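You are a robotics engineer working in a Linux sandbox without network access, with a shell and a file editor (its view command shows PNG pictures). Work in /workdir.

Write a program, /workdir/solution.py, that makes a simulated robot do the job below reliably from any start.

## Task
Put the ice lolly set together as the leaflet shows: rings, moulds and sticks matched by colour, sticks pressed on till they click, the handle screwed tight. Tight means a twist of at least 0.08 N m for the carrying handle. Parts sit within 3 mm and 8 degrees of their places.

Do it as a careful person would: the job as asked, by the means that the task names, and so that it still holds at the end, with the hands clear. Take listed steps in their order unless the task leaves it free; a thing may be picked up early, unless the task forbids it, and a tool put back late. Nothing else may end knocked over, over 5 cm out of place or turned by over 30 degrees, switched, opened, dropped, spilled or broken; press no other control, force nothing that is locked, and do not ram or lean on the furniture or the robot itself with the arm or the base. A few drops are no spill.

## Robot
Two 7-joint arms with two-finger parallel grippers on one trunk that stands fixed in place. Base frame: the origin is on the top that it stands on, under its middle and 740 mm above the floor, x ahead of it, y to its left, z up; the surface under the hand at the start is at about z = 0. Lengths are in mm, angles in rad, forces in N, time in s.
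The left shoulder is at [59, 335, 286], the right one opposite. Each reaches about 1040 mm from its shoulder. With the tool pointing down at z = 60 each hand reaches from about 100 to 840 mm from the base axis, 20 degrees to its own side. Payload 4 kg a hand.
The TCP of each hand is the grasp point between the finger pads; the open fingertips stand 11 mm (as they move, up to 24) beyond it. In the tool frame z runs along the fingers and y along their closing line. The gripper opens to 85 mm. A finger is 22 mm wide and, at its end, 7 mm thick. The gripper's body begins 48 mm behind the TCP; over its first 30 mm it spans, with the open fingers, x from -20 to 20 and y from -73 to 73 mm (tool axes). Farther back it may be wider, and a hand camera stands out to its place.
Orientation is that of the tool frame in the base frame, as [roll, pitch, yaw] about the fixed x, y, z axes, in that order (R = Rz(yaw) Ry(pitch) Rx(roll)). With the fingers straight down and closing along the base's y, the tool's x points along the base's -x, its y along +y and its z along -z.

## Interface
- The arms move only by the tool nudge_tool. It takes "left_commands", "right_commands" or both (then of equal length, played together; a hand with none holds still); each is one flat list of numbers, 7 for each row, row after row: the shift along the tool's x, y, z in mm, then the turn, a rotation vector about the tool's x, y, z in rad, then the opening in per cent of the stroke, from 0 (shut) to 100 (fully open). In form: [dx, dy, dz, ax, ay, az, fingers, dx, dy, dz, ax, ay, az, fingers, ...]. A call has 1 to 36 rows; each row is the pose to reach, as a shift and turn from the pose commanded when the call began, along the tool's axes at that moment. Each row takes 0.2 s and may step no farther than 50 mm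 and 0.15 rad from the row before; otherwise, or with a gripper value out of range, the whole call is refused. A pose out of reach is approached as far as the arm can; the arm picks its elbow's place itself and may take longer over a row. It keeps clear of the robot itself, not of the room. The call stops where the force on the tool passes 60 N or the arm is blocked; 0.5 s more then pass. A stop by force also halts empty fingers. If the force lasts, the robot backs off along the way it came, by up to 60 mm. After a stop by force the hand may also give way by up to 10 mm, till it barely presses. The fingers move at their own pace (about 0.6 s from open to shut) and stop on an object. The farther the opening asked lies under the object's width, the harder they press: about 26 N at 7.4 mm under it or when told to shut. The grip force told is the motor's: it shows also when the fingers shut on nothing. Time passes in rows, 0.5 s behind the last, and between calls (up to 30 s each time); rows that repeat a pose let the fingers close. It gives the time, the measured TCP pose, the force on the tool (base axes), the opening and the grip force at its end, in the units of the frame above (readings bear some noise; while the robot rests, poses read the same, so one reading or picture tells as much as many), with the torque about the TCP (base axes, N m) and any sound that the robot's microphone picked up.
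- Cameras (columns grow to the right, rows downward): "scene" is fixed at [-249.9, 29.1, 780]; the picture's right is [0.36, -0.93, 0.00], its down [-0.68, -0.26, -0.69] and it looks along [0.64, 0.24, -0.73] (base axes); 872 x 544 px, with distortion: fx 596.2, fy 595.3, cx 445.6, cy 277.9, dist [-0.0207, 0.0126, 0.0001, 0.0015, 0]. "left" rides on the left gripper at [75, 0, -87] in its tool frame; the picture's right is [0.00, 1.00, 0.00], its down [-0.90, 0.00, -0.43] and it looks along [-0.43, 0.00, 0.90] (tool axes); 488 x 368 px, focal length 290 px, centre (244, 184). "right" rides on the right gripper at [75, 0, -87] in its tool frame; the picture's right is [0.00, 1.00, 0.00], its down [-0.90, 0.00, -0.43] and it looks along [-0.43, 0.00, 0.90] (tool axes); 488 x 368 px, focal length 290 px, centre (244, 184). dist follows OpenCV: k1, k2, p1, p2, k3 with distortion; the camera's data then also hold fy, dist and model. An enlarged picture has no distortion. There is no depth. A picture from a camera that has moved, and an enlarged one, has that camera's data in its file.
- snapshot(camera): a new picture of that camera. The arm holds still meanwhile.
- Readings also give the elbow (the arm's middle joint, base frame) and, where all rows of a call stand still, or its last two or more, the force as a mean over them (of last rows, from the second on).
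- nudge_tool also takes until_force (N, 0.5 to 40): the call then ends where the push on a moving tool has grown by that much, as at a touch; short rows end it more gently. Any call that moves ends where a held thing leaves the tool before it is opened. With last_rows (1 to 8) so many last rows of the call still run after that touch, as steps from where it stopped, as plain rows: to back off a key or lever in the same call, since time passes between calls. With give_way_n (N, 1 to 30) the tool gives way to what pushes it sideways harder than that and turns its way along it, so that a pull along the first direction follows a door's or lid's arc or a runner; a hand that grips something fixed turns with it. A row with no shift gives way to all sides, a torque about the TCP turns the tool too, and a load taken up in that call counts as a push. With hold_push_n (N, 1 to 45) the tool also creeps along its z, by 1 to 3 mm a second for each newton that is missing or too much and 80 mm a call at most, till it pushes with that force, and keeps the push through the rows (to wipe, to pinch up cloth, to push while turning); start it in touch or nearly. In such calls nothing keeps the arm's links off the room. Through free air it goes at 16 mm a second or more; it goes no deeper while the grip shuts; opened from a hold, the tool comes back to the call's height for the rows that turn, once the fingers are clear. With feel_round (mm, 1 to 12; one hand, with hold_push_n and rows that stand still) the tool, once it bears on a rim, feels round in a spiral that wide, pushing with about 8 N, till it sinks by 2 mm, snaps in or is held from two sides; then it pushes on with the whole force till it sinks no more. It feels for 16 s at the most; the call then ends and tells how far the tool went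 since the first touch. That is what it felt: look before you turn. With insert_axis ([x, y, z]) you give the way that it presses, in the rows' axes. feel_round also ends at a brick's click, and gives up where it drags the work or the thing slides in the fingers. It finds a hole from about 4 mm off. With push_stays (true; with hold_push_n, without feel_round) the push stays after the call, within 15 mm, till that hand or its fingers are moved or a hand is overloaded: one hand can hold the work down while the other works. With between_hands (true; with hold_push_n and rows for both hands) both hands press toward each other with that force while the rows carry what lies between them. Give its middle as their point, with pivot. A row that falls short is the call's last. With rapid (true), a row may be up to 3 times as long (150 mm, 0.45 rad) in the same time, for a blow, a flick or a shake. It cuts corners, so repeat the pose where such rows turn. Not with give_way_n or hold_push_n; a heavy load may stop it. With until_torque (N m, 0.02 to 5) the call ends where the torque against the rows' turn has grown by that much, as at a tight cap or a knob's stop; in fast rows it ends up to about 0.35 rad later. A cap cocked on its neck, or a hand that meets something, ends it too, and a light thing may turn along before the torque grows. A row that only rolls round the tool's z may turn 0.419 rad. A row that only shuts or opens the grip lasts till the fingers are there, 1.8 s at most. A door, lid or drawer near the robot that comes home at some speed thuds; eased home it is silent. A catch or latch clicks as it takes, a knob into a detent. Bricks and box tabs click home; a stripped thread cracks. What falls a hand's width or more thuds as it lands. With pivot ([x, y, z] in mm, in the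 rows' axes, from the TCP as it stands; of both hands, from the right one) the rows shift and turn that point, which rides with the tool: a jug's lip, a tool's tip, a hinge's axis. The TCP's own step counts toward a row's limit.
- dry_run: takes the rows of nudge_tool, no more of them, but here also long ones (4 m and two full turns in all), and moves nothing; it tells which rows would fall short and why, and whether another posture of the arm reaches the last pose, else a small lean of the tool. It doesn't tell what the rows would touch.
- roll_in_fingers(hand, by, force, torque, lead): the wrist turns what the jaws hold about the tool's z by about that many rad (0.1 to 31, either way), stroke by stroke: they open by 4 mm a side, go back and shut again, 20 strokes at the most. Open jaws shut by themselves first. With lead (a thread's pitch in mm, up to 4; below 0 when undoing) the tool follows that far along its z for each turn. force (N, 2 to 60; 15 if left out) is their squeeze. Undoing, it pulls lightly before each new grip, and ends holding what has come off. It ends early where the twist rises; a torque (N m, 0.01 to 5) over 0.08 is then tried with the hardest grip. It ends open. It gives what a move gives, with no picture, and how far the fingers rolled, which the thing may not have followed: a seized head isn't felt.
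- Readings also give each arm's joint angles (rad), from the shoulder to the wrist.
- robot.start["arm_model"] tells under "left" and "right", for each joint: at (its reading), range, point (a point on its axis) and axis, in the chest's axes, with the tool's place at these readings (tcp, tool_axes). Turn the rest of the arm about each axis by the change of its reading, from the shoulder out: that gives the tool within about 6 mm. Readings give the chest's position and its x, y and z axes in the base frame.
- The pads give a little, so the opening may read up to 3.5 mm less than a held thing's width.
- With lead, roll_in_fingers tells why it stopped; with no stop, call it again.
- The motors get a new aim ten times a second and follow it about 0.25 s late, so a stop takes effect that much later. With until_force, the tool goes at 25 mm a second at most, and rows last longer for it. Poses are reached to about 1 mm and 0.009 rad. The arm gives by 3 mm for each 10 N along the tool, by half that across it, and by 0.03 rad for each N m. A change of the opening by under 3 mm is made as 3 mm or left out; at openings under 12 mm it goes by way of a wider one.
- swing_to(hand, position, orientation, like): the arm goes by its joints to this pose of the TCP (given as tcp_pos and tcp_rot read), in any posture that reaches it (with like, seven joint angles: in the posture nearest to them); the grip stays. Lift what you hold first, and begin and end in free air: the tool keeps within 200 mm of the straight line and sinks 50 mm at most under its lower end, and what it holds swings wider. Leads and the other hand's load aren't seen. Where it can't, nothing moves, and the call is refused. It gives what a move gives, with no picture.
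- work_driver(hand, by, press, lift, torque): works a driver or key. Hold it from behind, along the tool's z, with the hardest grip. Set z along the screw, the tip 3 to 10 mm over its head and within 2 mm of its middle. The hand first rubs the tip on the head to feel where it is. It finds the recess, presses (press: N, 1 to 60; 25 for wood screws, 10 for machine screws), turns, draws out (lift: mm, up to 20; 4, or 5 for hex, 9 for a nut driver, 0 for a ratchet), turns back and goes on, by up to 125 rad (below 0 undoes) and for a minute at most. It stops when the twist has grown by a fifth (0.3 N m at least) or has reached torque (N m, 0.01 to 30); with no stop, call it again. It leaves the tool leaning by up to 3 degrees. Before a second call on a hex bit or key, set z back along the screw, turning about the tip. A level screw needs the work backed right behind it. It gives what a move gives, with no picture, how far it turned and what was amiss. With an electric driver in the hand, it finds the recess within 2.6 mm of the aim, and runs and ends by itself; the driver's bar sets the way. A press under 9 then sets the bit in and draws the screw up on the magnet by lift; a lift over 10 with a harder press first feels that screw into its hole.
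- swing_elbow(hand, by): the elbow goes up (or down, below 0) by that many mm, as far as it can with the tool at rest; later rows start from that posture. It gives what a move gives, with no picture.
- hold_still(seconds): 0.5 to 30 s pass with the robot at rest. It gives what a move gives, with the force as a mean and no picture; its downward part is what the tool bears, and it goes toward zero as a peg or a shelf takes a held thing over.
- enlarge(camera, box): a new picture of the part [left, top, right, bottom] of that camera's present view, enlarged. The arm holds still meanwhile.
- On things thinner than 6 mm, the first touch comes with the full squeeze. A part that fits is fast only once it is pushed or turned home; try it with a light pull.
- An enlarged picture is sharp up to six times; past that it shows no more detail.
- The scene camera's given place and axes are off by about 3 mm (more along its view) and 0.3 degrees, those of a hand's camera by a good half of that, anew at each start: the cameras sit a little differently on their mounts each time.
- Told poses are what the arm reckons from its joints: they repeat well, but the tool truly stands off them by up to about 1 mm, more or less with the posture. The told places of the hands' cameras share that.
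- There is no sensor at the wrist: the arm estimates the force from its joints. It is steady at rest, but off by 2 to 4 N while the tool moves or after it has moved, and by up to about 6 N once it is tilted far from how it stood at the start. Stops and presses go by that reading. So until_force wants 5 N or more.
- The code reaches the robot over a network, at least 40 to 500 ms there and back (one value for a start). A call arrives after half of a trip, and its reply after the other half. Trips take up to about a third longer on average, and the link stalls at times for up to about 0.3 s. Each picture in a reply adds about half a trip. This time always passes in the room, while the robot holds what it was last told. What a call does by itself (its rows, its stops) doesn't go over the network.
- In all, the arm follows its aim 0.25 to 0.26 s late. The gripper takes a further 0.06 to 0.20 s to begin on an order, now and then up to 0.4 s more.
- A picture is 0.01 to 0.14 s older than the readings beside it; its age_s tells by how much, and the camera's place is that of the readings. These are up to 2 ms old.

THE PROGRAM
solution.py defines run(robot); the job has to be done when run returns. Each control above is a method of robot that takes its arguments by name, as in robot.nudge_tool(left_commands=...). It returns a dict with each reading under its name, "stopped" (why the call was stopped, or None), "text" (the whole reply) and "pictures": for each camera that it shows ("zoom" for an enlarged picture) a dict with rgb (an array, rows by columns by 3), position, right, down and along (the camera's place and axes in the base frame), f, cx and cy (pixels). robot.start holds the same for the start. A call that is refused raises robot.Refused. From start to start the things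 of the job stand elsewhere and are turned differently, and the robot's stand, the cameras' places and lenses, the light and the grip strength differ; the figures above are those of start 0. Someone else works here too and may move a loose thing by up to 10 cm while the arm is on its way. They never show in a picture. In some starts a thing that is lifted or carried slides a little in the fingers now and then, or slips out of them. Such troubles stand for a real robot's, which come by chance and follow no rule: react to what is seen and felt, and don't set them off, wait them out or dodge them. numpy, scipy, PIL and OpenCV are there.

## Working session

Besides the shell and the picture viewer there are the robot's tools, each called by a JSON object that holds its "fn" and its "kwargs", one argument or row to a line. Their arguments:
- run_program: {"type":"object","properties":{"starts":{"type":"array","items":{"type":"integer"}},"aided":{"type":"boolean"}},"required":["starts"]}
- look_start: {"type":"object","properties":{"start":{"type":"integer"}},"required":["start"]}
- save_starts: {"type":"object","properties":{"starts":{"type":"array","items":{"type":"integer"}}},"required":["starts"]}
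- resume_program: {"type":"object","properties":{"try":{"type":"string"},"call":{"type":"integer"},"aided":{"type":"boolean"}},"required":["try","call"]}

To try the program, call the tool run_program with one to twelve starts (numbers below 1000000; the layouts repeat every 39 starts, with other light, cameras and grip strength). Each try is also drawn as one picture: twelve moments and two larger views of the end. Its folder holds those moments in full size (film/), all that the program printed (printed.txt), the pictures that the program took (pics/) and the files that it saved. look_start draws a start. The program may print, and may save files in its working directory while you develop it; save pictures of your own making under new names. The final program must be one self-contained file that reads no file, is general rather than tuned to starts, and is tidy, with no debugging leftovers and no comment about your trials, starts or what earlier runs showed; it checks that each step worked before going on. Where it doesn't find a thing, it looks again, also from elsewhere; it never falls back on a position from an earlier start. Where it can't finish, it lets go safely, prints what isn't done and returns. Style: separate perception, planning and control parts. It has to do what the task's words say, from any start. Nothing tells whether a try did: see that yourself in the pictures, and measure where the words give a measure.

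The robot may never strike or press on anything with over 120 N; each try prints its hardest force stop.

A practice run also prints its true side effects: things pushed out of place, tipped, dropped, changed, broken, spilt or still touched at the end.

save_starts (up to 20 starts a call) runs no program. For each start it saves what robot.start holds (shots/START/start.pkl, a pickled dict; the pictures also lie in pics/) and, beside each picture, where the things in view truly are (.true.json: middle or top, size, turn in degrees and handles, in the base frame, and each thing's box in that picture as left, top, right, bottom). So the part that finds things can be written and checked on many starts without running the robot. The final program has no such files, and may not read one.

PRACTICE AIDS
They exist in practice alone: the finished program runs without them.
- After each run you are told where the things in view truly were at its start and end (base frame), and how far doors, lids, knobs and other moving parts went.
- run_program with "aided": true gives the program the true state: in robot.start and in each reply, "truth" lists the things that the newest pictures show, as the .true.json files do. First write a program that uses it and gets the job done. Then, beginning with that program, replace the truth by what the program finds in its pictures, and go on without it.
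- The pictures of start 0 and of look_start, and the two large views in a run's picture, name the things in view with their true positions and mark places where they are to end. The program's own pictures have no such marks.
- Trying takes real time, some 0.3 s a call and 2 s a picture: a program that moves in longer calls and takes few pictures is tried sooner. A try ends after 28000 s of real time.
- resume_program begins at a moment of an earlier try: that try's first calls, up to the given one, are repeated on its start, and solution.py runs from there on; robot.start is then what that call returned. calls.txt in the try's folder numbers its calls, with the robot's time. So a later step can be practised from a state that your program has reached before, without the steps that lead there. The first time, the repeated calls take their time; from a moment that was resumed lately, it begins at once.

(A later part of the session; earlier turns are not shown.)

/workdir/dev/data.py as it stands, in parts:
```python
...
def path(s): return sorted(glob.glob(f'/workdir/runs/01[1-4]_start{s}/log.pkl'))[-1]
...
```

{"fn": "run_program", "kwargs": {
  "starts": [116,1200,2305,3417,4521,5630,6748,7859]
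}}

```text
start 116: the program ran to its end; ended at 1146 s after 557 calls; force stops 0; side effects: none; picture: runs/033_start116/film.png
truly, at the start (base frame, mm): lolly stand middle [318.0, 313.0, 22.0], turned -38.0 degrees; lolly mould middle [494.0, 395.0, 47.0], turned -135.0 degrees; lolly mould middle [496.0, 496.0, 47.0], turned -135.0 degrees; lolly mould middle [544.0, 346.0, 47.0], turned -135.0 degrees; lolly mould middle [393.0, 478.0, 39.0], turned -66.0 degrees; lolly mould middle [595.0, 397.0, 47.0], turned -135.0 degrees; lolly mould middle [545.0, 446.0, 47.0], turned -135.0 degrees; lolly stick middle [152.0, 152.0, 59.0], turned -135.0 degrees; lolly stick middle [229.0, 25.0, 31.0], turned -29.0 degrees; lolly stick middle [251.0, 152.0, 59.0], turned -135.0 degrees; lolly stick middle [368.0, 60.0, 23.0], turned -12.0 degrees; lolly stick middle [216.0, 222.0, 58.0], turned -27.0 degrees; lolly stick middle [202.0, 102.0, 59.0], turned -135.0 degrees; carrying handle middle [132.0, 87.0, 21.0], turned 21.0 degrees; lolly leaflet middle [586.0, 76.0, 133.0], turned -136.0 degrees; mould board middle [520.0, 421.0, 12.0], turned -135.0 degrees
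truly, at the end (base frame, mm): lolly stand middle [319.0, 312.0, 22.0], turned -39.0 degrees; lolly mould middle [365.0, 275.0, 49.0], turned -121.0 degrees; lolly mould middle [374.0, 334.0, 49.0], turned -121.0 degrees; lolly mould middle [327.0, 371.0, 49.0], turned -91.0 degrees; lolly mould middle [272.0, 350.0, 49.0], turned -137.0 degrees; lolly mould middle [264.0, 291.0, 49.0], turned -98.0 degrees; lolly mould middle [310.0, 253.0, 49.0], turned 149.0 degrees; lolly stick middle [365.0, 275.0, 82.0], turned 104.0 degrees; lolly stick middle [264.0, 291.0, 82.0], turned -19.0 degrees; lolly stick middle [310.0, 253.0, 82.0], turned -151.0 degrees; lolly stick middle [272.0, 350.0, 82.0], turned 13.0 degrees; lolly stick middle [374.0, 334.0, 82.0], turned -31.0 degrees; lolly stick middle [327.0, 371.0, 82.0], turned -136.0 degrees; carrying handle middle [319.0, 312.0, 96.0], turned -66.0 degrees
Trouble: the red stick isn't where it was put
The set is put together.

start 1200: the program ran to its end; ended at 1086 s after 562 calls; force stops 0; side effects: none; picture: runs/033_start1200/film.png
truly, at the start (base frame, mm): lolly stand middle [352.0, 355.0, 22.0], turned -135.0 degrees; lolly mould middle [494.0, 466.0, 47.0], turned -135.0 degrees; lolly mould middle [496.0, 566.0, 47.0], turned -135.0 degrees; lolly mould middle [476.0, 355.0, 17.0], turned -43.0 degrees; lolly mould middle [393.0, 491.0, 39.0], turned -65.0 degrees; lolly mould middle [595.0, 467.0, 47.0], turned -135.0 degrees; lolly mould middle [545.0, 517.0, 47.0], turned -135.0 degrees; lolly stick middle [152.0, 223.0, 59.0], turned -135.0 degrees; lolly stick middle [251.0, 124.0, 59.0], turned -135.0 degrees; lolly stick middle [285.0, 260.0, 23.0], turned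 56.0 degrees; lolly stick middle [348.0, 250.0, 23.0], turned 8.0 degrees; lolly stick middle [211.0, 334.0, 23.0], turned 77.0 degrees; lolly stick middle [202.0, 173.0, 59.0], turned -135.0 degrees; carrying handle middle [156.0, 91.0, 22.0], turned -41.0 degrees; lolly leaflet middle [551.0, 114.0, 133.0], turned -136.0 degrees; mould board middle [520.0, 491.0, 12.0], turned -135.0 degrees
truly, at the end (base frame, mm): lolly stand middle [352.0, 355.0, 22.0], turned -135.0 degrees; lolly mould middle [393.0, 397.0, 49.0], turned -164.0 degrees; lolly mould middle [368.0, 297.0, 49.0], turned -135.0 degrees; lolly mould middle [294.0, 370.0, 49.0], turned 15.0 degrees; lolly mould middle [310.0, 311.0, 49.0], turned -119.0 degrees; lolly mould middle [335.0, 412.0, 49.0], turned 165.0 degrees; lolly mould middle [409.0, 340.0, 49.0], turned 166.0 degrees; lolly stick middle [310.0, 311.0, 82.0], turned 165.0 degrees; lolly stick middle [368.0, 297.0, 82.0], turned -105.0 degrees; lolly stick middle [294.0, 370.0, 82.0], turned 160.0 degrees; lolly stick middle [393.0, 397.0, 82.0], turned -83.0 degrees; lolly stick middle [335.0, 412.0, 82.0], turned 60.0 degrees; lolly stick middle [409.0, 340.0, 82.0], turned -120.0 degrees; carrying handle middle [352.0, 355.0, 96.0], turned -98.0 degrees
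The set is put together.

start 2305: the program ran to its end; ended at 1045 s after 498 calls; force stops 0; side effects: none; picture: runs/033_start2305/film.png
truly, at the start (base frame, mm): lolly stand middle [340.0, 284.0, 22.0], turned -129.0 degrees; lolly mould middle [494.0, 395.0, 47.0], turned -135.0 degrees; lolly mould middle [496.0, 496.0, 47.0], turned -135.0 degrees; lolly mould middle [544.0, 346.0, 47.0], turned -135.0 degrees; lolly mould middle [445.0, 445.0, 47.0], turned -135.0 degrees; lolly mould middle [595.0, 397.0, 47.0], turned -135.0 degrees; lolly mould middle [545.0, 446.0, 47.0], turned -135.0 degrees; lolly stick middle [152.0, 152.0, 59.0], turned -135.0 degrees; lolly stick middle [251.0, 53.0, 59.0], turned -135.0 degrees; lolly stick middle [251.0, 152.0, 59.0], turned -135.0 degrees; lolly stick middle [301.0, 102.0, 59.0], turned -135.0 degrees; lolly stick middle [210.0, 252.0, 23.0], turned -14.0 degrees; lolly stick middle [202.0, 102.0, 59.0], turned -135.0 degrees; carrying handle middle [185.0, 21.0, 22.0], turned 95.0 degrees; lolly leaflet middle [517.0, 67.0, 133.0], turned -136.0 degrees; mould board middle [520.0, 421.0, 12.0], turned -135.0 degrees
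truly, at the end (base frame, mm): lolly stand middle [341.0, 282.0, 22.0], turned -130.0 degrees; lolly mould middle [303.0, 236.0, 49.0], turned -151.0 degrees; lolly mould middle [362.0, 225.0, 49.0], turned -151.0 degrees; lolly mould middle [401.0, 272.0, 49.0], turned -121.0 degrees; lolly mould middle [321.0, 338.0, 49.0], turned -167.0 degrees; lolly mould middle [282.0, 292.0, 49.0], turned 148.0 degrees; lolly stick middle [379.0, 328.0, 82.0], turned -137.0 degrees; lolly stick middle [362.0, 225.0, 82.0], turned 179.0 degrees; lolly stick middle [282.0, 292.0, 82.0], turned -122.0 degrees; lolly stick middle [303.0, 236.0, 82.0], turned -120.0 degrees; lolly stick middle [321.0, 338.0, 82.0], turned 137.0 degrees; lolly stick middle [401.0, 272.0, 82.0], turned -91.0 degrees; carrying handle middle [341.0, 282.0, 96.0], turned -104.0 degrees
The set is put together.

start 3417: the program ran to its end; ended at 922 s after 483 calls; force stops 0; side effects: none; picture: runs/033_start3417/film.png
truly, at the start (base frame, mm): lolly stand middle [314.0, 296.0, 22.0], turned 142.0 degrees; lolly mould middle [494.0, 395.0, 47.0], turned -135.0 degrees; lolly mould middle [496.0, 496.0, 47.0], turned -135.0 degrees; lolly mould middle [544.0, 346.0, 47.0], turned -135.0 degrees; lolly mould middle [373.0, 439.0, 39.0], turned 99.0 degrees; lolly mould middle [595.0, 397.0, 47.0], turned -135.0 degrees; lolly mould middle [545.0, 446.0, 47.0], turned -135.0 degrees; lolly stick middle [152.0, 152.0, 59.0], turned -135.0 degrees; lolly stick middle [251.0, 53.0, 59.0], turned -135.0 degrees; lolly stick middle [251.0, 152.0, 59.0], turned -135.0 degrees; lolly stick middle [406.0, 248.0, 23.0], turned 48.0 degrees; lolly stick middle [202.0, 201.0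, 59.0], turned -135.0 degrees; lolly stick middle [202.0, 102.0, 59.0], turned -135.0 degrees; carrying handle middle [183.0, 34.0, 22.0], turned -55.0 degrees; lolly leaflet middle [555.0, 75.0, 133.0], turned -135.0 degrees; mould board middle [520.0, 421.0, 12.0], turned -135.0 degrees
truly, at the end (base frame, mm): lolly stand middle [312.0, 296.0, 22.0], turned 140.0 degrees; lolly mould middle [357.0, 257.0, 49.0], turned -137.0 degrees; lolly mould middle [368.0, 316.0, 49.0], turned 176.0 degrees; lolly mould middle [266.0, 334.0, 49.0], turned 84.0 degrees; lolly mould middle [256.0, 276.0, 49.0], turned -105.0 degrees; lolly mould middle [301.0, 237.0, 49.0], turned 164.0 degrees; lolly stick middle [357.0, 257.0, 82.0], turned 118.0 degrees; lolly stick middle [368.0, 316.0, 82.0], turned -124.0 degrees; lolly stick middle [301.0, 237.0, 82.0], turned -122.0 degrees; lolly stick middle [266.0, 334.0, 82.0], turned -83.0 degrees; lolly stick middle [256.0, 276.0, 82.0], turned -150.0 degrees; lolly stick middle [322.0, 355.0, 82.0], turned -138.0 degrees; carrying handle middle [312.0, 296.0, 96.0], turned -56.0 degrees
The set is put together.

start 4521: the program ran to its end; ended at 988 s after 532 calls; force stops 0; side effects: none; picture: runs/033_start4521/film.png
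truly, at the start (base frame, mm): lolly stand middle [362.0, 222.0, 22.0], turned -130.0 degrees; lolly mould middle [459.0, 360.0, 47.0], turned -135.0 degrees; lolly mould middle [392.0, 478.0, 39.0], turned 93.0 degrees; lolly mould middle [508.0, 310.0, 47.0], turned -135.0 degrees; lolly mould middle [409.0, 409.0, 47.0], turned -135.0 degrees; lolly mould middle [559.0, 361.0, 47.0], turned -135.0 degrees; lolly mould middle [510.0, 411.0, 47.0], turned -135.0 degrees; lolly stick middle [117.0, 117.0, 59.0], turned -135.0 degrees; lolly stick middle [216.0, 18.0, 59.0], turned -135.0 degrees; lolly stick middle [267.0, 174.0, 23.0], turned 47.0 degrees; lolly stick middle [265.0, 67.0, 59.0], turned -135.0 degrees; lolly stick middle [182.0, 286.0, 23.0], turned 19.0 degrees; lolly stick middle [166.0, 67.0, 59.0], turned -135.0 degrees; carrying handle middle [99.0, 50.0, 22.0], turned 147.0 degrees; lolly leaflet middle [481.0, -17.0, 133.0], turned -134.0 degrees; mould board middle [484.0, 385.0, 12.0], turned -135.0 degrees
truly, at the end (base frame, mm): lolly stand middle [362.0, 222.0, 22.0], turned -130.0 degrees; lolly mould middle [324.0, 176.0, 49.0], turned -134.0 degrees; lolly mould middle [341.0, 279.0, 49.0], turned 81.0 degrees; lolly mould middle [421.0, 213.0, 49.0], turned -161.0 degrees; lolly mould middle [400.0, 268.0, 49.0], turned 180.0 degrees; lolly mould middle [383.0, 165.0, 49.0], turned 165.0 degrees; lolly mould middle [304.0, 232.0, 49.0], turned -135.0 degrees; lolly stick middle [324.0, 176.0, 82.0], turned -165.0 degrees; lolly stick middle [383.0, 165.0, 82.0], turned -120.0 degrees; lolly stick middle [304.0, 232.0, 82.0], turned -131.0 degrees; lolly stick middle [400.0, 268.0, 82.0], turned -120.0 degrees; lolly stick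 middle [341.0, 279.0, 82.0], turned 87.0 degrees; lolly stick middle [421.0, 213.0, 82.0], turned 166.0 degrees; carrying handle middle [362.0, 222.0, 96.0], turned 158.0 degrees
The set is put together.

start 5630: the program ran to its end; ended at 1003 s after 488 calls; force stops 0; side effects: none; picture: runs/033_start5630/film.png
truly, at the start (base frame, mm): lolly stand middle [334.0, 300.0, 22.0], turned -159.0 degrees; lolly mould middle [496.0, 399.0, 47.0], turned -137.0 degrees; lolly mould middle [501.0, 499.0, 47.0], turned -137.0 degrees; lolly mould middle [544.0, 348.0, 47.0], turned -137.0 degrees; lolly mould middle [448.0, 450.0, 47.0], turned -137.0 degrees; lolly mould middle [597.0, 397.0, 47.0], turned -137.0 degrees; lolly mould middle [549.0, 448.0, 47.0], turned -137.0 degrees; lolly stick middle [152.0, 152.0, 59.0], turned -135.0 degrees; lolly stick middle [251.0, 53.0, 59.0], turned -135.0 degrees; lolly stick middle [251.0, 152.0, 59.0], turned -135.0 degrees; lolly stick middle [411.0, 165.0, 23.0], turned 101.0 degrees; lolly stick middle [202.0, 201.0, 59.0], turned -135.0 degrees; lolly stick middle [202.0, 102.0, 59.0], turned -135.0 degrees; carrying handle middle [188.0, 41.0, 22.0], turned 24.0 degrees; lolly leaflet middle [593.0, 82.0, 133.0], turned -132.0 degrees; mould board middle [522.0, 424.0, 12.0], turned -137.0 degrees
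truly, at the end (base frame, mm): lolly stand middle [334.0, 297.0, 22.0], turned -161.0 degrees; lolly mould middle [391.0, 316.0, 49.0], turned -169.0 degrees; lolly mould middle [322.0, 238.0, 49.0], turned -168.0 degrees; lolly mould middle [380.0, 258.0, 49.0], turned 176.0 degrees; lolly mould middle [277.0, 277.0, 49.0], turned -140.0 degrees; lolly mould middle [346.0, 355.0, 49.0], turned -169.0 degrees; lolly mould middle [290.0, 337.0, 49.0], turned 146.0 degrees; lolly stick middle [277.0, 277.0, 82.0], turned -107.0 degrees; lolly stick middle [346.0, 355.0, 82.0], turned -137.0 degrees; lolly stick middle [290.0, 337.0, 82.0], turned -62.0 degrees; lolly stick middle [391.0, 316.0, 82.0], turned 38.0 degrees; lolly stick middle [322.0, 238.0, 82.0], turned -136.0 degrees; lolly stick middle [380.0, 258.0, 82.0], turned -122.0 degrees; carrying handle middle [334.0, 297.0, 96.0], turned 49.0 degrees
The set is put together.

start 6748: the program ran to its end; ended at 2105 s after 899 calls; force stops 0; side effects: none; picture: runs/033_start6748/film.png
truly, at the start (base frame, mm): lolly stand middle [352.0, 355.0, 22.0], turned -135.0 degrees; lolly mould middle [482.0, 472.0, 47.0], turned -131.0 degrees; lolly mould middle [476.0, 572.0, 47.0], turned -131.0 degrees; lolly mould middle [536.0, 426.0, 47.0], turned -131.0 degrees; lolly mould middle [429.0, 517.0, 47.0], turned -131.0 degrees; lolly mould middle [582.0, 481.0, 47.0], turned -131.0 degrees; lolly mould middle [529.0, 526.0, 47.0], turned -131.0 degrees; lolly stick middle [152.0, 223.0, 59.0], turned -135.0 degrees; lolly stick middle [279.0, 95.0, 57.0], turned -138.0 degrees; lolly stick middle [251.0, 223.0, 59.0], turned -135.0 degrees; lolly stick middle [346.0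, 192.0, 23.0], turned 103.0 degrees; lolly stick middle [228.0, 350.0, 23.0], turned -26.0 degrees; lolly stick middle [202.0, 173.0, 59.0], turned -135.0 degrees; carrying handle middle [108.0, 93.0, 18.0], turned 168.0 degrees; mould board middle [506.0, 499.0, 12.0], turned -131.0 degrees; stick board middle [202.0, 173.0, 30.0], turned -135.0 degrees
truly, at the end (base frame, mm): lolly stand middle [352.0, 351.0, 22.0], turned -129.0 degrees; lolly mould middle [315.0, 304.0, 49.0], turned -111.0 degrees; lolly mould middle [330.0, 407.0, 49.0], turned -118.0 degrees; lolly mould middle [411.0, 341.0, 49.0], turned -161.0 degrees; lolly mould middle [390.0, 398.0, 49.0], turned -122.0 degrees; lolly mould middle [373.0, 295.0, 49.0], turned -136.0 degrees; lolly mould middle [293.0, 361.0, 49.0], turned 162.0 degrees; lolly stick middle [315.0, 304.0, 82.0], turned 179.0 degrees; lolly stick middle [373.0, 295.0, 82.0], turned -128.0 degrees; lolly stick middle [411.0, 341.0, 82.0], turned -120.0 degrees; lolly stick middle [390.0, 398.0, 82.0], turned 129.0 degrees; lolly stick middle [330.0, 407.0, 82.0], turned -162.0 degrees; lolly stick middle [293.0, 361.0, 82.0], turned -90.0 degrees; carrying handle middle [352.0, 351.0, 96.0], turned -88.0 degrees
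Trouble: the green mould slipped out of the fingers
Trouble: the green mould isn't where it was
Trouble: the green mould isn't where it was
Trouble: the green mould isn't where it was
Trouble: the green mould isn't where it was
Trouble: the red mould has slid in the fingers
Trouble: the red mould doesn't go into its place
Trouble: the red mould slipped out of the fingers
The set is put together.

start 7859: the program ran to its end; ended at 988 s after 498 calls; force stops 0; side effects: none; picture: runs/033_start7859/film.png
truly, at the start (base frame, mm): lolly stand middle [345.0, 230.0, 22.0], turned -130.0 degrees; lolly mould middle [459.0, 360.0, 47.0], turned -135.0 degrees; lolly mould middle [460.0, 460.0, 47.0], turned -135.0 degrees; lolly mould middle [508.0, 310.0, 47.0], turned -135.0 degrees; lolly mould middle [364.0, 451.0, 39.0], turned -23.0 degrees; lolly mould middle [559.0, 361.0, 47.0], turned -135.0 degrees; lolly mould middle [510.0, 411.0, 47.0], turned -135.0 degrees; lolly stick middle [117.0, 117.0, 59.0], turned -135.0 degrees; lolly stick middle [216.0, 18.0, 59.0], turned -135.0 degrees; lolly stick middle [216.0, 117.0, 59.0], turned -135.0 degrees; lolly stick middle [265.0, 67.0, 59.0], turned -135.0 degrees; lolly stick middle [123.0, 249.0, 23.0], turned -150.0 degrees; lolly stick middle [166.0, 67.0, 59.0], turned -135.0 degrees; carrying handle middle [107.0, 46.0, 22.0], turned 133.0 degrees; mould board middle [484.0, 385.0, 12.0], turned -135.0 degrees; lolly leaflet middle [600.0, 136.0, 133.0], turned -127.0 degrees
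truly, at the end (base frame, mm): lolly stand middle [347.0, 230.0, 22.0], turned -132.0 degrees; lolly mould middle [307.0, 185.0, 49.0], turned -166.0 degrees; lolly mould middle [329.0, 287.0, 49.0], turned -121.0 degrees; lolly mould middle [405.0, 218.0, 49.0], turned -166.0 degrees; lolly mould middle [387.0, 275.0, 49.0], turned -83.0 degrees; lolly mould middle [366.0, 173.0, 49.0], turned 179.0 degrees; lolly mould middle [289.0, 242.0, 49.0], turned 134.0 degrees; lolly stick middle [307.0, 185.0, 82.0], turned -166.0 degrees; lolly stick middle [366.0, 173.0, 82.0], turned -122.0 degrees; lolly stick middle [405.0, 218.0, 82.0], turned 179.0 degrees; lolly stick middle [387.0, 275.0, 82.0], turned -61.0 degrees; lolly stick middle [329.0, 287.0, 82.0], turned 9.0 degrees; lolly stick middle [289.0, 242.0, 82.0], turned 179.0 degrees; carrying handle middle [347.0, 230.0, 96.0], turned -116.0 degrees
The set is put together.
```

View /workdir/runs/033_start6748/film.png

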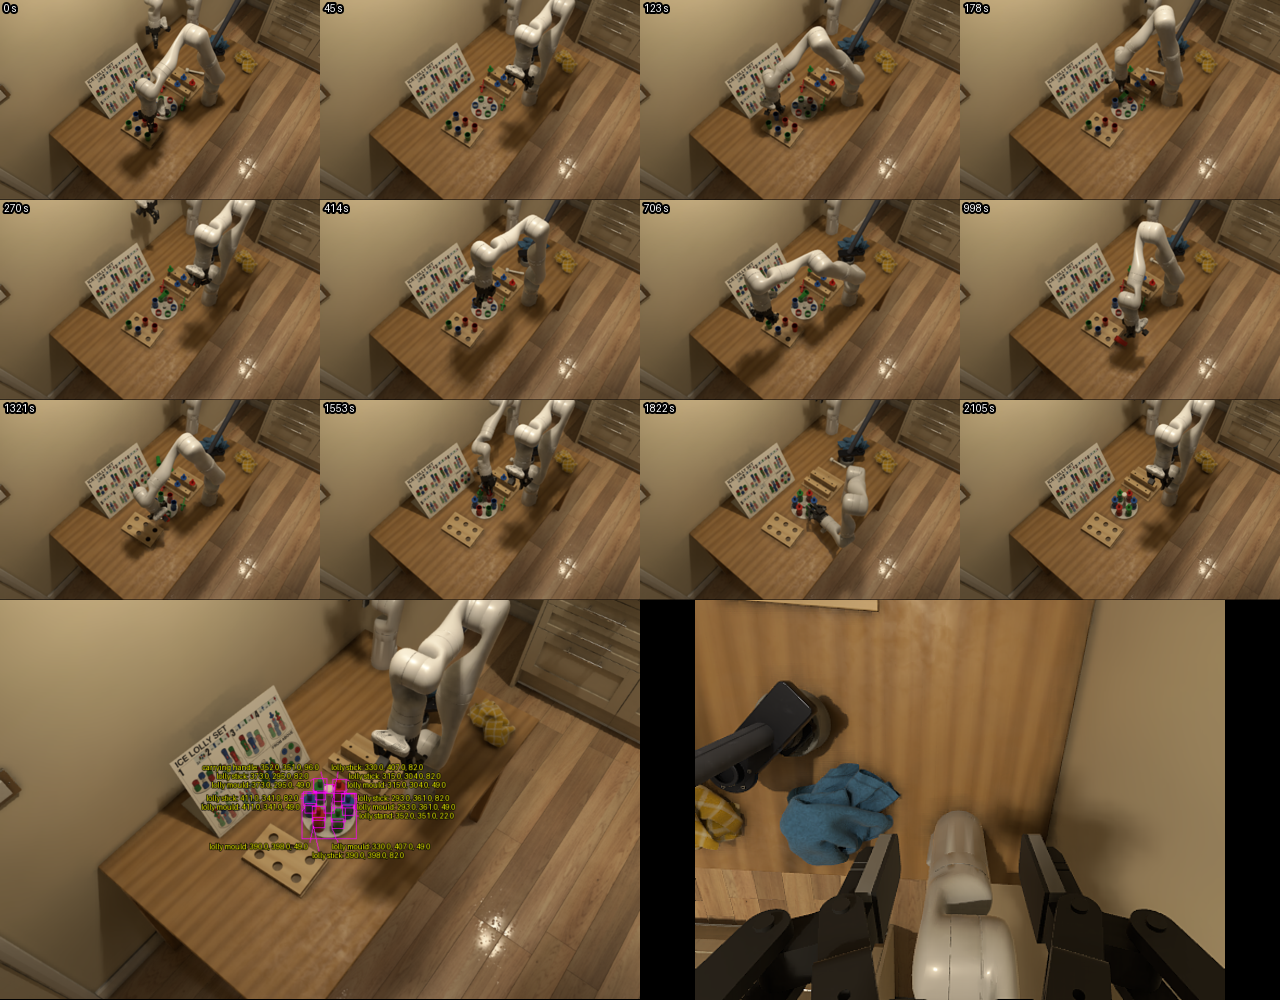

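```bash
cd /workdir; ls runs/033_start6748 runs/033_start6748/film; ls runs/033_start6748/pics | wc -l; head -c 1500 runs/033_start6748/calls.txt; echo; grep -il "thud\|crack" runs/033_*/calls.txt; cat /tmp/m2.py
```

```text
runs/033_start6748:
calls.txt
film
film.png
pics
printed.txt
solution.py

runs/033_start6748/film:
00_0s.png
01_45s.png
02_123s.png
03_178s.png
04_270s.png
05_414s.png
06_706s.png
07_998s.png
08_1321s.png
09_1553s.png
10_1822s.png
11_2105s.png
494
1 1.3 s nudge_tool
2 2.6 s nudge_tool
3 6.8 s swing_to
4 11.0 s swing_to
5 13.8 s swing_to
6 13.9 s snapshot
7 17.5 s swing_to
8 17.7 s snapshot
9 21.0 s swing_to
10 21.1 s snapshot
11 23.4 s swing_to
12 23.6 s snapshot
13 27.1 s swing_to
14 27.2 s snapshot
15 32.5 s swing_to
16 33.8 s swing_to
17 34.0 s snapshot
18 36.4 s swing_to
19 36.5 s snapshot
20 45.1 s swing_to
21 51.5 s swing_to
22 51.7 s snapshot
23 54.6 s swing_to
24 54.7 s snapshot
25 58.5 s swing_to
26 58.7 s snapshot
27 63.0 s swing_to
28 63.2 s snapshot
29 66.0 s swing_to
30 68.6 s swing_to
31 68.8 s snapshot
32 73.6 s swing_to
33 73.8 s snapshot
34 76.2 s swing_to
35 76.4 s snapshot
36 114.2 s swing_to
37 115.5 s nudge_tool
38 118.8 s swing_to
39 119.0 s snapshot
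40 119.3 s dry_run
41 122.5 s nudge_tool
42 122.7 s snapshot
43 123.0 s dry_run
44 125.5 s nudge_tool
45 127.1 s nudge_tool
46 130.0 s nudge_tool
47 131.2 s nudge_tool
48 131.4 s snapshot
49 134.1 s swing_to
50 134.3 s snapshot
51 138.5 s nudge_tool
52 138.7 s snapshot
53 140.5 s nudge_tool
54 141.4 s nudge_tool
55 148.8 s nudge_tool
56 150.0 s nudge_tool
57 152.3 s nudge_tool
58 152.5 s snapshot
59 155.5 s nudge_tool
60 157.8 s swing_to
61 157.9 s snapshot
62 158.3 s dry_run
63 161.5 s nudge_tool
64 161.7 s snapshot
65 162.0 s dry_run
66 164.5 s nudge_tool
67 166.2 s nudge_tool
68 169.3 s nudge_tool
69 170.6 s nudge_tool
70 170.7 s snapshot
71 174.4 s swing_to
72 174.6 s snapshot
73 178.5 s nudge_tool
74 180.2 s nudge_tool
75 186.7 s swing_to
76 186.
import sys; sys.path.insert(0,'/workdir/dev')
import rp,numpy as np
from scipy.spatial.transform import Rotation as R
C=rp.load(sys.argv[1]); ns=[int(x) for x in sys.argv[2:]]
ns=[next(k for k in range(n,n+9) if C[k][0]=='snapshot') for n in ns]
rp.mont(C,ns,w=3)
for n in ns:
    h=C[n][1]['camera']; last=next(C[k][2] for k in range(n-1,0,-1) if C[k][0] in('nudge_tool','swing_to') and not isinstance(C[k][2],str))
    p=np.array(last[h+'_tcp_pos']); rot=R.from_euler('xyz',last[h+'_tcp_rot']).as_matrix()
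    print(n,p,'tooltilt',np.degrees(np.arccos(-rot[2,2])).round(1),[(t['name'][-6:],((np.array(t['centre'])-p)@rot).round(1).tolist(),t.get('tilt')) for t in C[n][2].get('truth') or [] if np.linalg.norm(np.array(t['centre'])-p)<75])
```

```bash
cd /workdir; awk '{printf "%s:%s:%s ", $1,$2,substr($4,1,4)} NR%12==0{print ""}' runs/033_start6748/calls.txt | sed -n 6,32p; ls runs/033_start6748/pics | grep png | sed -n 1,120p | tr '\n' ' '
```

```text
61:157.9:snap 62:158.3:dry_ 63:161.5:nudg 64:161.7:snap 65:162.0:dry_ 66:164.5:nudg 67:166.2:nudg 68:169.3:nudg 69:170.6:nudg 70:170.7:snap 71:174.4:swin 72:174.6:snap 
73:178.5:nudg 74:180.2:nudg 75:186.7:swin 76:186.9:snap 77:191.0:swin 78:191.2:snap 79:193.5:swin 80:193.7:snap 81:196.9:swin 82:197.1:snap 83:199.5:swin 84:199.7:snap 
85:203.2:swin 86:203.4:snap 87:207.4:swin 88:207.6:snap 89:210.1:swin 90:210.2:snap 91:213.2:swin 92:213.3:snap 93:225.6:swin 94:225.8:snap 95:229.4:swin 96:232.8:swin 
97:236.3:swin 98:239.7:swin 99:239.9:snap 100:243.5:swin 101:246.9:swin 102:250.3:swin 103:253.7:swin 104:259.5:swin 105:259.7:snap 106:262.1:swin 107:262.2:snap 108:264.3:swin 
109:264.5:snap 110:269.9:swin 111:270.0:snap 112:274.4:swin 113:274.5:snap 114:278.2:swin 115:278.4:snap 116:281.1:swin 117:281.3:snap 118:288.3:swin 119:288.5:snap 120:292.3:swin 
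121:292.4:snap 122:327.8:swin 123:329.3:nudg 124:336.1:swin 125:336.3:snap 126:337.3:nudg 127:351.5:swin 128:351.6:snap 129:355.3:swin 130:355.5:snap 131:360.7:swin 132:360.9:snap 
133:363.1:swin 134:365.2:swin 135:365.4:snap 136:367.6:swin 137:367.8:snap 138:370.6:swin 139:370.8:snap 140:375.4:swin 141:375.6:snap 142:378.1:swin 143:378.3:snap 144:381.4:swin 
145:381.6:snap 146:385.0:swin 147:388.2:swin 148:391.6:swin 149:394.8:swin 150:395.0:snap 151:398.6:swin 152:402.2:swin 153:405.6:swin 154:409.1:swin 155:409.3:snap 156:414.0:swin 
157:418.6:swin 158:424.0:swin 159:424.2:snap 160:428.4:swin 161:428.6:snap 162:432.3:swin 163:432.5:snap 164:438.9:swin 165:439.1:snap 166:441.6:swin 167:441.8:snap 168:446.4:swin 
169:446.5:snap 170:449.6:swin 171:449.8:snap 172:456.5:swin 173:456.7:snap 174:461.0:swin 175:461.2:snap 176:497.3:swin 177:498.2:nudg 178:501.2:swin 179:501.4:snap 180:502.4:nudg 
181:509.3:swin 182:509.5:snap 183:512.0:swin 184:512.1:snap 185:515.9:swin 186:516.0:snap 187:519.0:swin 188:519.1:snap 189:521.6:swin 190:521.8:snap 191:524.5:swin 192:524.7:snap 
193:530.1:swin 194:530.3:snap 195:532.9:swin 196:533.1:snap 197:536.2:swin 198:536.4:snap 199:547.2:swin 200:547.3:snap 201:549.6:swin 202:549.8:snap 203:554.9:swin 204:559.8:swin 
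205:565.2:swin 206:565.4:snap 207:568.1:swin 208:568.3:snap 209:571.4:swin 210:571.5:snap 211:575.5:swin 212:575.7:snap 213:581.8:swin 214:581.9:snap 215:584.2:swin 216:584.4:snap 
217:587.5:swin 218:587.7:snap 219:593.3:swin 220:593.5:snap 221:596.8:swin 222:596.9:snap 223:632.0:swin 224:632.9:nudg 225:636.1:swin 226:639.2:swin 227:639.3:snap 228:640.4:nudg 
229:645.5:swin 230:650.6:swin 231:650.8:snap 232:654.4:swin 233:654.5:snap 234:657.4:swin 235:657.6:snap 236:660.7:swin 237:660.9:snap 238:662.9:swin 239:663.1:snap 240:666.4:swin 
241:666.6:snap 242:671.1:swin 243:671.3:snap 244:673.5:swin 245:673.6:snap 246:678.0:swin 247:678.1:snap 248:684.1:swin 249:689.8:swin 250:689.9:snap 251:705.7:swin 252:705.9:snap 
253:710.5:swin 254:715.0:swin 255:720.9:swin 256:721.1:snap 257:723.7:swin 258:723.8:snap 259:727.1:swin 260:727.3:snap 261:731.3:swin 262:731.4:snap 263:734.4:swin 264:734.6:snap 
265:738.9:swin 266:739.1:snap 267:741.5:swin 268:743.8:swin 269:743.9:snap 270:750.3:swin 271:750.5:snap 272:753.7:swin 273:753.9:snap 274:788.5:swin 275:789.4:nudg 276:792.1:swin 
277:794.7:swin 278:794.9:snap 279:795.9:nudg 280:800.0:swin 281:804.1:swin 282:804.3:snap 283:808.7:swin 284:808.9:snap 285:812.1:swin 286:812.2:snap 287:815.2:swin 288:815.4:snap 
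289:817.6:swin 290:817.8:snap 291:821.2:swin 292:821.3:snap 293:825.0:swin 294:825.1:snap 295:827.9:swin 296:828.1:snap 297:833.3:swin 298:833.4:snap 299:839.1:swin 300:844.5:swin 
301:844.7:snap 302:860.7:swin 303:860.9:snap 304:865.6:swin 305:870.1:swin 306:877.0:swin 307:877.1:snap 308:879.4:swin 309:879.5:snap 310:881.3:swin 311:881.5:snap 312:887.5:swin 
313:887.7:snap 314:890.8:swin 315:891.0:snap 316:894.8:swin 317:895.0:snap 318:898.1:swin 319:898.3:snap 320:905.2:swin 321:905.4:snap 322:908.3:swin 323:911.0:swin 324:911.1:snap 
325:946.9:swin 326:947.8:nudg 327:951.1:swin 328:951.3:snap 329:951.5:dry_ 330:954.8:nudg 331:955.0:snap 332:955.3:dry_ 333:957.8:nudg 334:959.1:nudg 335:962.0:nudg 336:963.2:nudg 
337:963.4:snap 338:966.4:swin 339:966.6:snap 340:969.9:nudg 341:970.9:nudg 342:971.1:snap 343:972.8:nudg 344:977.1:swin 345:981.2:swin 346:981.4:snap 347:985.2:nudg 348:986.4:nudg 
349:986.6:snap 350:990.5:nudg 351:991.8:nudg 352:992.6:nudg 353:995.7:swin 354:998.3:swin 355:1001.1:swin 356:1001.3:snap 357:1004.9:swin 358:1005.1:snap 359:1007.6:swin 360:1007.8:snap 
361:1010.7:swin 362:1010.9:snap 363:1013.3:swin 364:1013.5:snap 365:1015.8:swin 366:1018.0:swin 367:1018.2:snap 368:1022.6:swin 369:1022.8:snap 370:1025.2:swin 371:1025.4:snap 372:1028.4:swin 
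373:1028.6:snap 374:1040.6:swin 375:1040.8:snap 376:1056.3:swin 377:1056.5:snap 378:1061.2:swin 379:1065.6:swin 380:1071.1:swin 381:1071.3:snap 382:1073.6:swin 383:1073.8:snap 384:1075.6:swin 
000_left.png 000_right.png 000_scene.png 008_left.png 010_left.png 013_left.png 015_left.png 018_left.png 022_left.png 024_left.png 029_right.png 031_right.png 034_right.png 036_right.png 040_right.png 043_right.png 045_right.png 050_left.png 054_left.png 061_left.png 063_left.png 066_left.png 073_left.png 077_left.png 080_left.png 087_left.png 089_left.png 094_left.png 097_left.png 099_left.png 101_left.png 103_left.png 106_left.png 108_left.png 110_left.png 112_left.png 115_left.png 121_left.png 128_right.png 130_right.png 132_right.png 135_right.png 137_right.png 139_right.png 141_right.png 144_right.png 146_right.png 151_left.png 155_left.png 157_left.png 159_left.png 162_left.png 164_left.png 167_left.png 169_left.png 171_left.png 173_left.png 179_left.png 184_left.png 189_right.png 191_right.png 193_right.png 196_right.png 198_right.png 200_right.png 202_right.png 204_right.png 206_right.png 211_left.png 214_left.png 216_left.png 218_left.png 220_left.png 222_left.png 225_left.png 227_left.png 229_left.png 231_left.png 233_left.png 235_left.png 240_right.png 242_right.png 244_right.png 246_right.png 248_right.png 251_right.png 253_right.png 255_right.png 257_right.png 263_left.png 267_left.png 269_left.png 271_left.png 273_left.png 275_left.png 278_left.png 280_left.png 282_left.png 284_left.png 287_left.png 290_left.png 294_right.png 296_right.png 298_right.png 300_right.png 302_right.png 304_right.png 308_right.png 310_right.png 312_right.png 318_left.png 322_left.png 324_left.png 326_left.png 328_left.png 330_left.png 332_left.png 334_left.png 336_left.png 339_left.png 
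```

```bash
cd /workdir; cat > /tmp/m3.py <<'E'
import sys,glob,os,cv2,numpy as np
run=glob.glob(f'/workdir/runs/*{sys.argv[1]}')[0]
snaps=[int(l.split()[0]) for l in open(run+'/calls.txt') if 'snapshot' in l]
pics=sorted((p for p in glob.glob(run+'/pics/*.png') if not os.path.basename(p).startswith('000')),key=lambda p:int(os.path.basename(p).split('_')[0]))
print(len(snaps),len(pics))
m=dict(zip(snaps,pics))
ims=[]
for n in map(int,sys.argv[2:]):
    k=snaps[n] if n<0 else next(s for s in snaps if s>=n)
    im=cv2.imread(m[k]); cv2.putText(im,f'{k} {os.path.basename(m[k])}',(5,18),0,0.55,(0,255,255),2); ims.append(im)
while len(ims)%3: ims.append(np.zeros_like(ims[0]))
cv2.imwrite('/workdir/v/a.png',np.vstack([np.hstack(ims[i:i+3]) for i in range(0,len(ims),3)]))
E
python3 /tmp/m3.py 033_start6748 72 76 82 125 179 227 278 328 331
```

```text
244 244
```

View /workdir/v/a.png

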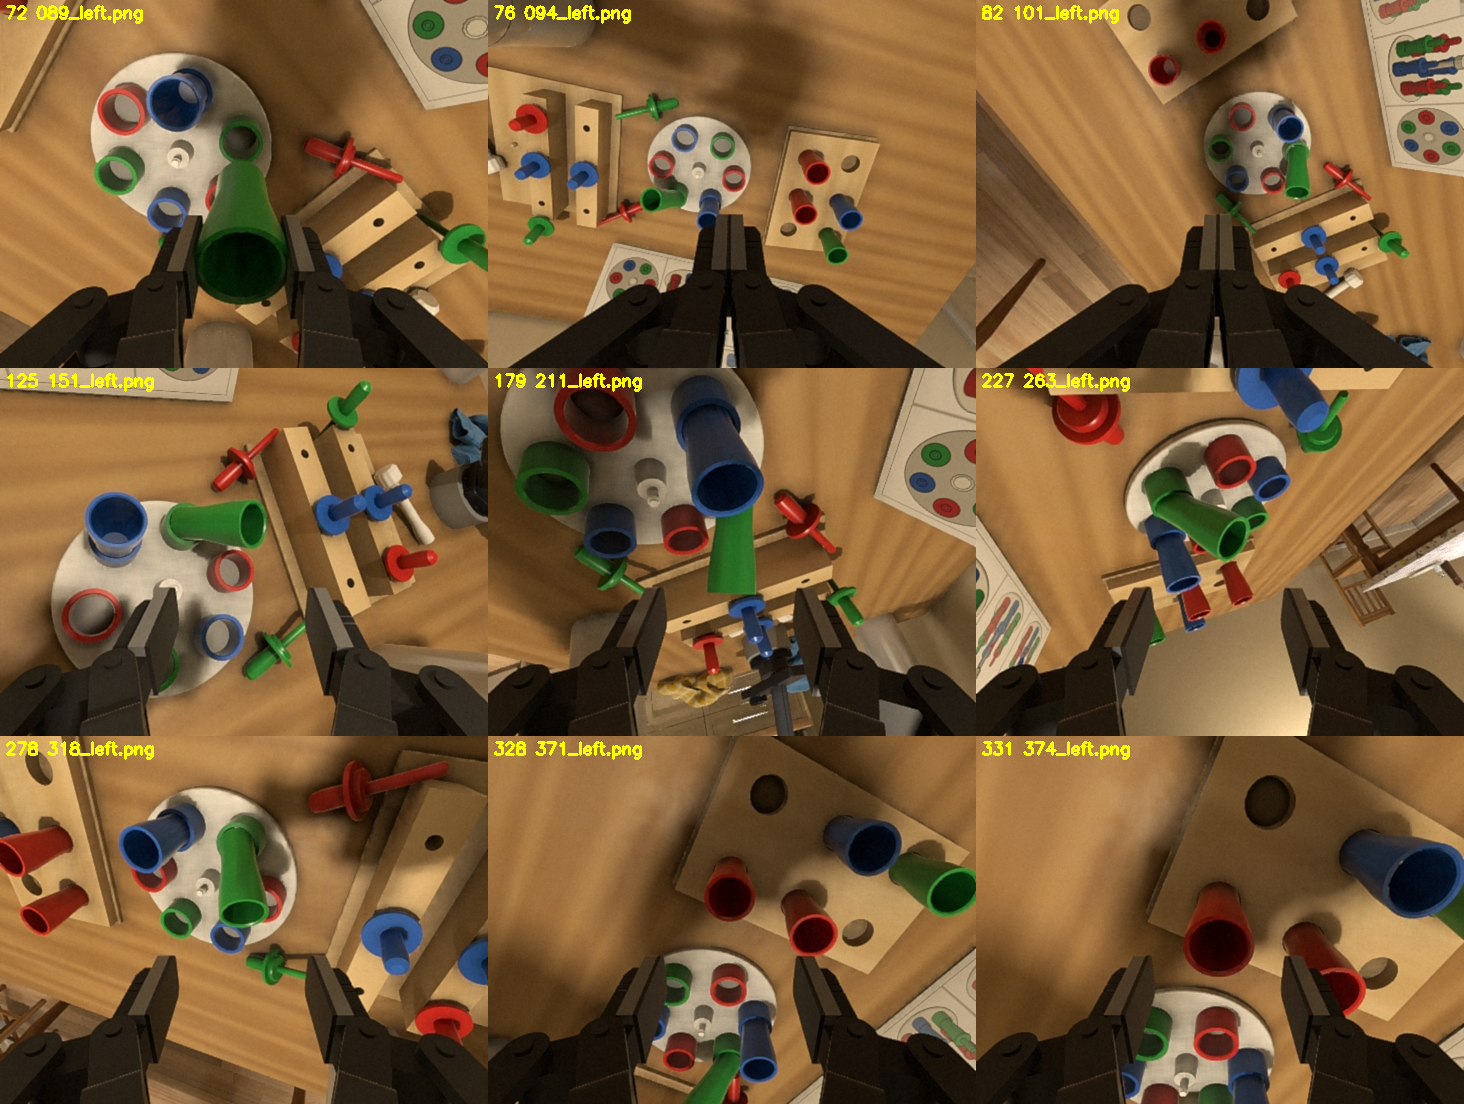

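```bash
cd /workdir; cat runs/033_start6748/pics/151_left.json; echo; cat dev/rp.py | head -60; cat dev/surv.py
```

```text
{"position": [384.9, 397.1, 279.4], "right": [-0.8242, -0.3827, 0.4173], "down": [-0.4961, 0.8434, -0.2065], "along": [-0.2729, -0.3772, -0.885], "f": 290.0, "cx": 244.0, "cy": 184.0, "age_s": 0.125}
import pickle,cv2,numpy as np,glob
def load(run):
    f=open(glob.glob(f'/workdir/runs/{run}/calls.pkl')[0],'rb'); out=[pickle.load(f)]
    while True:
        try: out.append(pickle.load(f))
        except (EOFError,pickle.UnpicklingError): return out
def reply(C,n):
    r=dict(C[n][2]); r['pictures']={k:{**v,'rgb':cv2.imdecode(v['rgb'],1)} for k,v in r['pictures'].items()}; return r
def pic(C,n): return list(reply(C,n)['pictures'].values())[0]
def mont(C,ns,out='/workdir/v/a.png',w=4,scale=1):
    ims=[cv2.resize(pic(C,n)['rgb'][...,::-1].copy(),None,fx=scale,fy=scale,interpolation=cv2.INTER_CUBIC) for n in ns]
    for n,i in zip(ns,ims): cv2.putText(i,str(n),(5,20),0,0.7,(0,255,255),2)
    while len(ims)%w: ims.append(ims[0]*0)
    cv2.imwrite(out,np.vstack([np.hstack(ims[i:i+w]) for i in range(0,len(ims),w)]))
class Done(Exception): pass
class Replay:
    class Refused(Exception): pass
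    def __init__(s,C,stop=None): s.C=C; s.start=C[0]; s.n=0; s.stop=stop or len(C)-1
    def __getattr__(s,name):
        def call(**kw):
            s.n+=1
            if s.n>s.stop: raise Done
            assert s.C[s.n][0]==name,(s.n,name,s.C[s.n][0])
            if isinstance(s.C[s.n][2],str): raise s.Refused(s.C[s.n][2])
            return reply(s.C,s.n)
        return call
"""surveys of a run, independent of the code that made them"""
import sys; sys.path.insert(0,'/workdir/dev')
import rp,numpy as np,cv2,base as B
from base import *
cv2.setNumThreads(1); np.set_printoptions(suppress=True,linewidth=200)
N={'stand':'lolly stand','leaflet':'lolly leaflet','stick board':'stick board','mould board':'mould board','mould':'lolly mould','stick':'lolly stick','handle':'carrying handle'}
def tool(r,h): return Pose(np.array(r[h+'_tcp_pos']),Rotation.from_euler('xyz',r[h+'_tcp_rot']).as_matrix())
def surveys(C):
    out=[];cur=[];last=None
    for n in range(1,len(C)):
        name,kw,r=C[n]
        if isinstance(r,str): continue
        if name=='snapshot':
            h=kw['camera']; t=tool(last,h)
            ok=t.rot[2,2]<-0.995 and min(abs(t.pos[2]-380),abs(t.pos[2]-430))<4
            if cur and (not ok or (h=='left' and cur[-1][1]=='right')):
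                if len(cur)>9: out.append(cur)
                cur=[]
            if ok: cur.append((n,h,t,last[h+'_grip_width']))
        elif name!='dry_run': last=r
    if len(cur)>9: out.append(cur)
    return out
def views(C,S,eyes):
    V=[View(rp.pic(C,n),eyes[h],t,w) for n,h,t,w in S]
    for e in eyes.values():
        if e.wood is None: e.balance([v for v in V if v.eye is e])
    return V
def truth(C,S):
    res=[]
    for n,*_ in S[::-1]:
        for t in C[n][2].get('truth') or []:
            if not any(r['name']==t['name'] and norm(np.subtract(r['centre'],t['centre']))<6 for r in res): res.append(t)
    return res
def new_scene(): return Scene([Turned(axial_pose((59,y,0)),COLUMN,None) for y in (335,-335)])
def report(sc,TT):
    s=[]
    for k,f in sc.fixtures.items():
        t=[t for t in TT if t['name']==N[k]]
        if t and k!='leaflet':
            e=norm((f.pose.pos-t[0]['centre'])[:2]); a=(np.degrees(np.arctan2(f.pose.rot[1,0],f.pose.rot[0,0]))-t[0]['yaw']+90)%180-90
            if k=='stick board': a=(np.degrees(np.arctan2(f.pose.rot[1,0],f.pose.rot[0,0]))-t[0]['yaw']+180)%360-180
            if e>2.5 or abs(a)>2: s.append(f'[{k} e{e:.0f} a{a:.0f} s{f.support:.2f}]')
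    def err(p): return min([norm(p.middle-t['centre']) for t in TT if t['name']==N[p.kind]],default=999)
    s+=[f'{p.name}{p.middle.round()} e{err(p):.0f} s{p.support:.2f}' for p in sc.parts if err(p)>5]
    s+=[f"MISS {t['name'][-6:]}{t['centre']} t{t['tilt']}" for t in TT if t['name'] in('lolly mould','lolly stick','carrying handle') and min([norm(p.middle-t['centre']) for p in sc.parts],default=99)>5]
    s+=[f'H e{err(p):.1f} s{p.support:.2f}' for p in sc.parts if p.kind=='handle']
    return ' '.join(s)
if __name__=='__main__':
    for a in sys.argv[1:]:
        run,_,which=a.rstrip('w').partition(':'); C=rp.load(run); SS=surveys(C); eyes={h:Eye() for h in HANDS}; views(C,SS[0],eyes)
        for k in ([int(x) for x in which.split(',')] if which else [0]):
            sc=new_scene(); ok=sc.take_in(views(C,SS[k],eyes),list(eyes.values()),[],"w" in a); print(run[4:],f'{k}/{len(SS)}',ok,len(sc.parts),report(sc,truth(C,SS[k])),flush=True)
```

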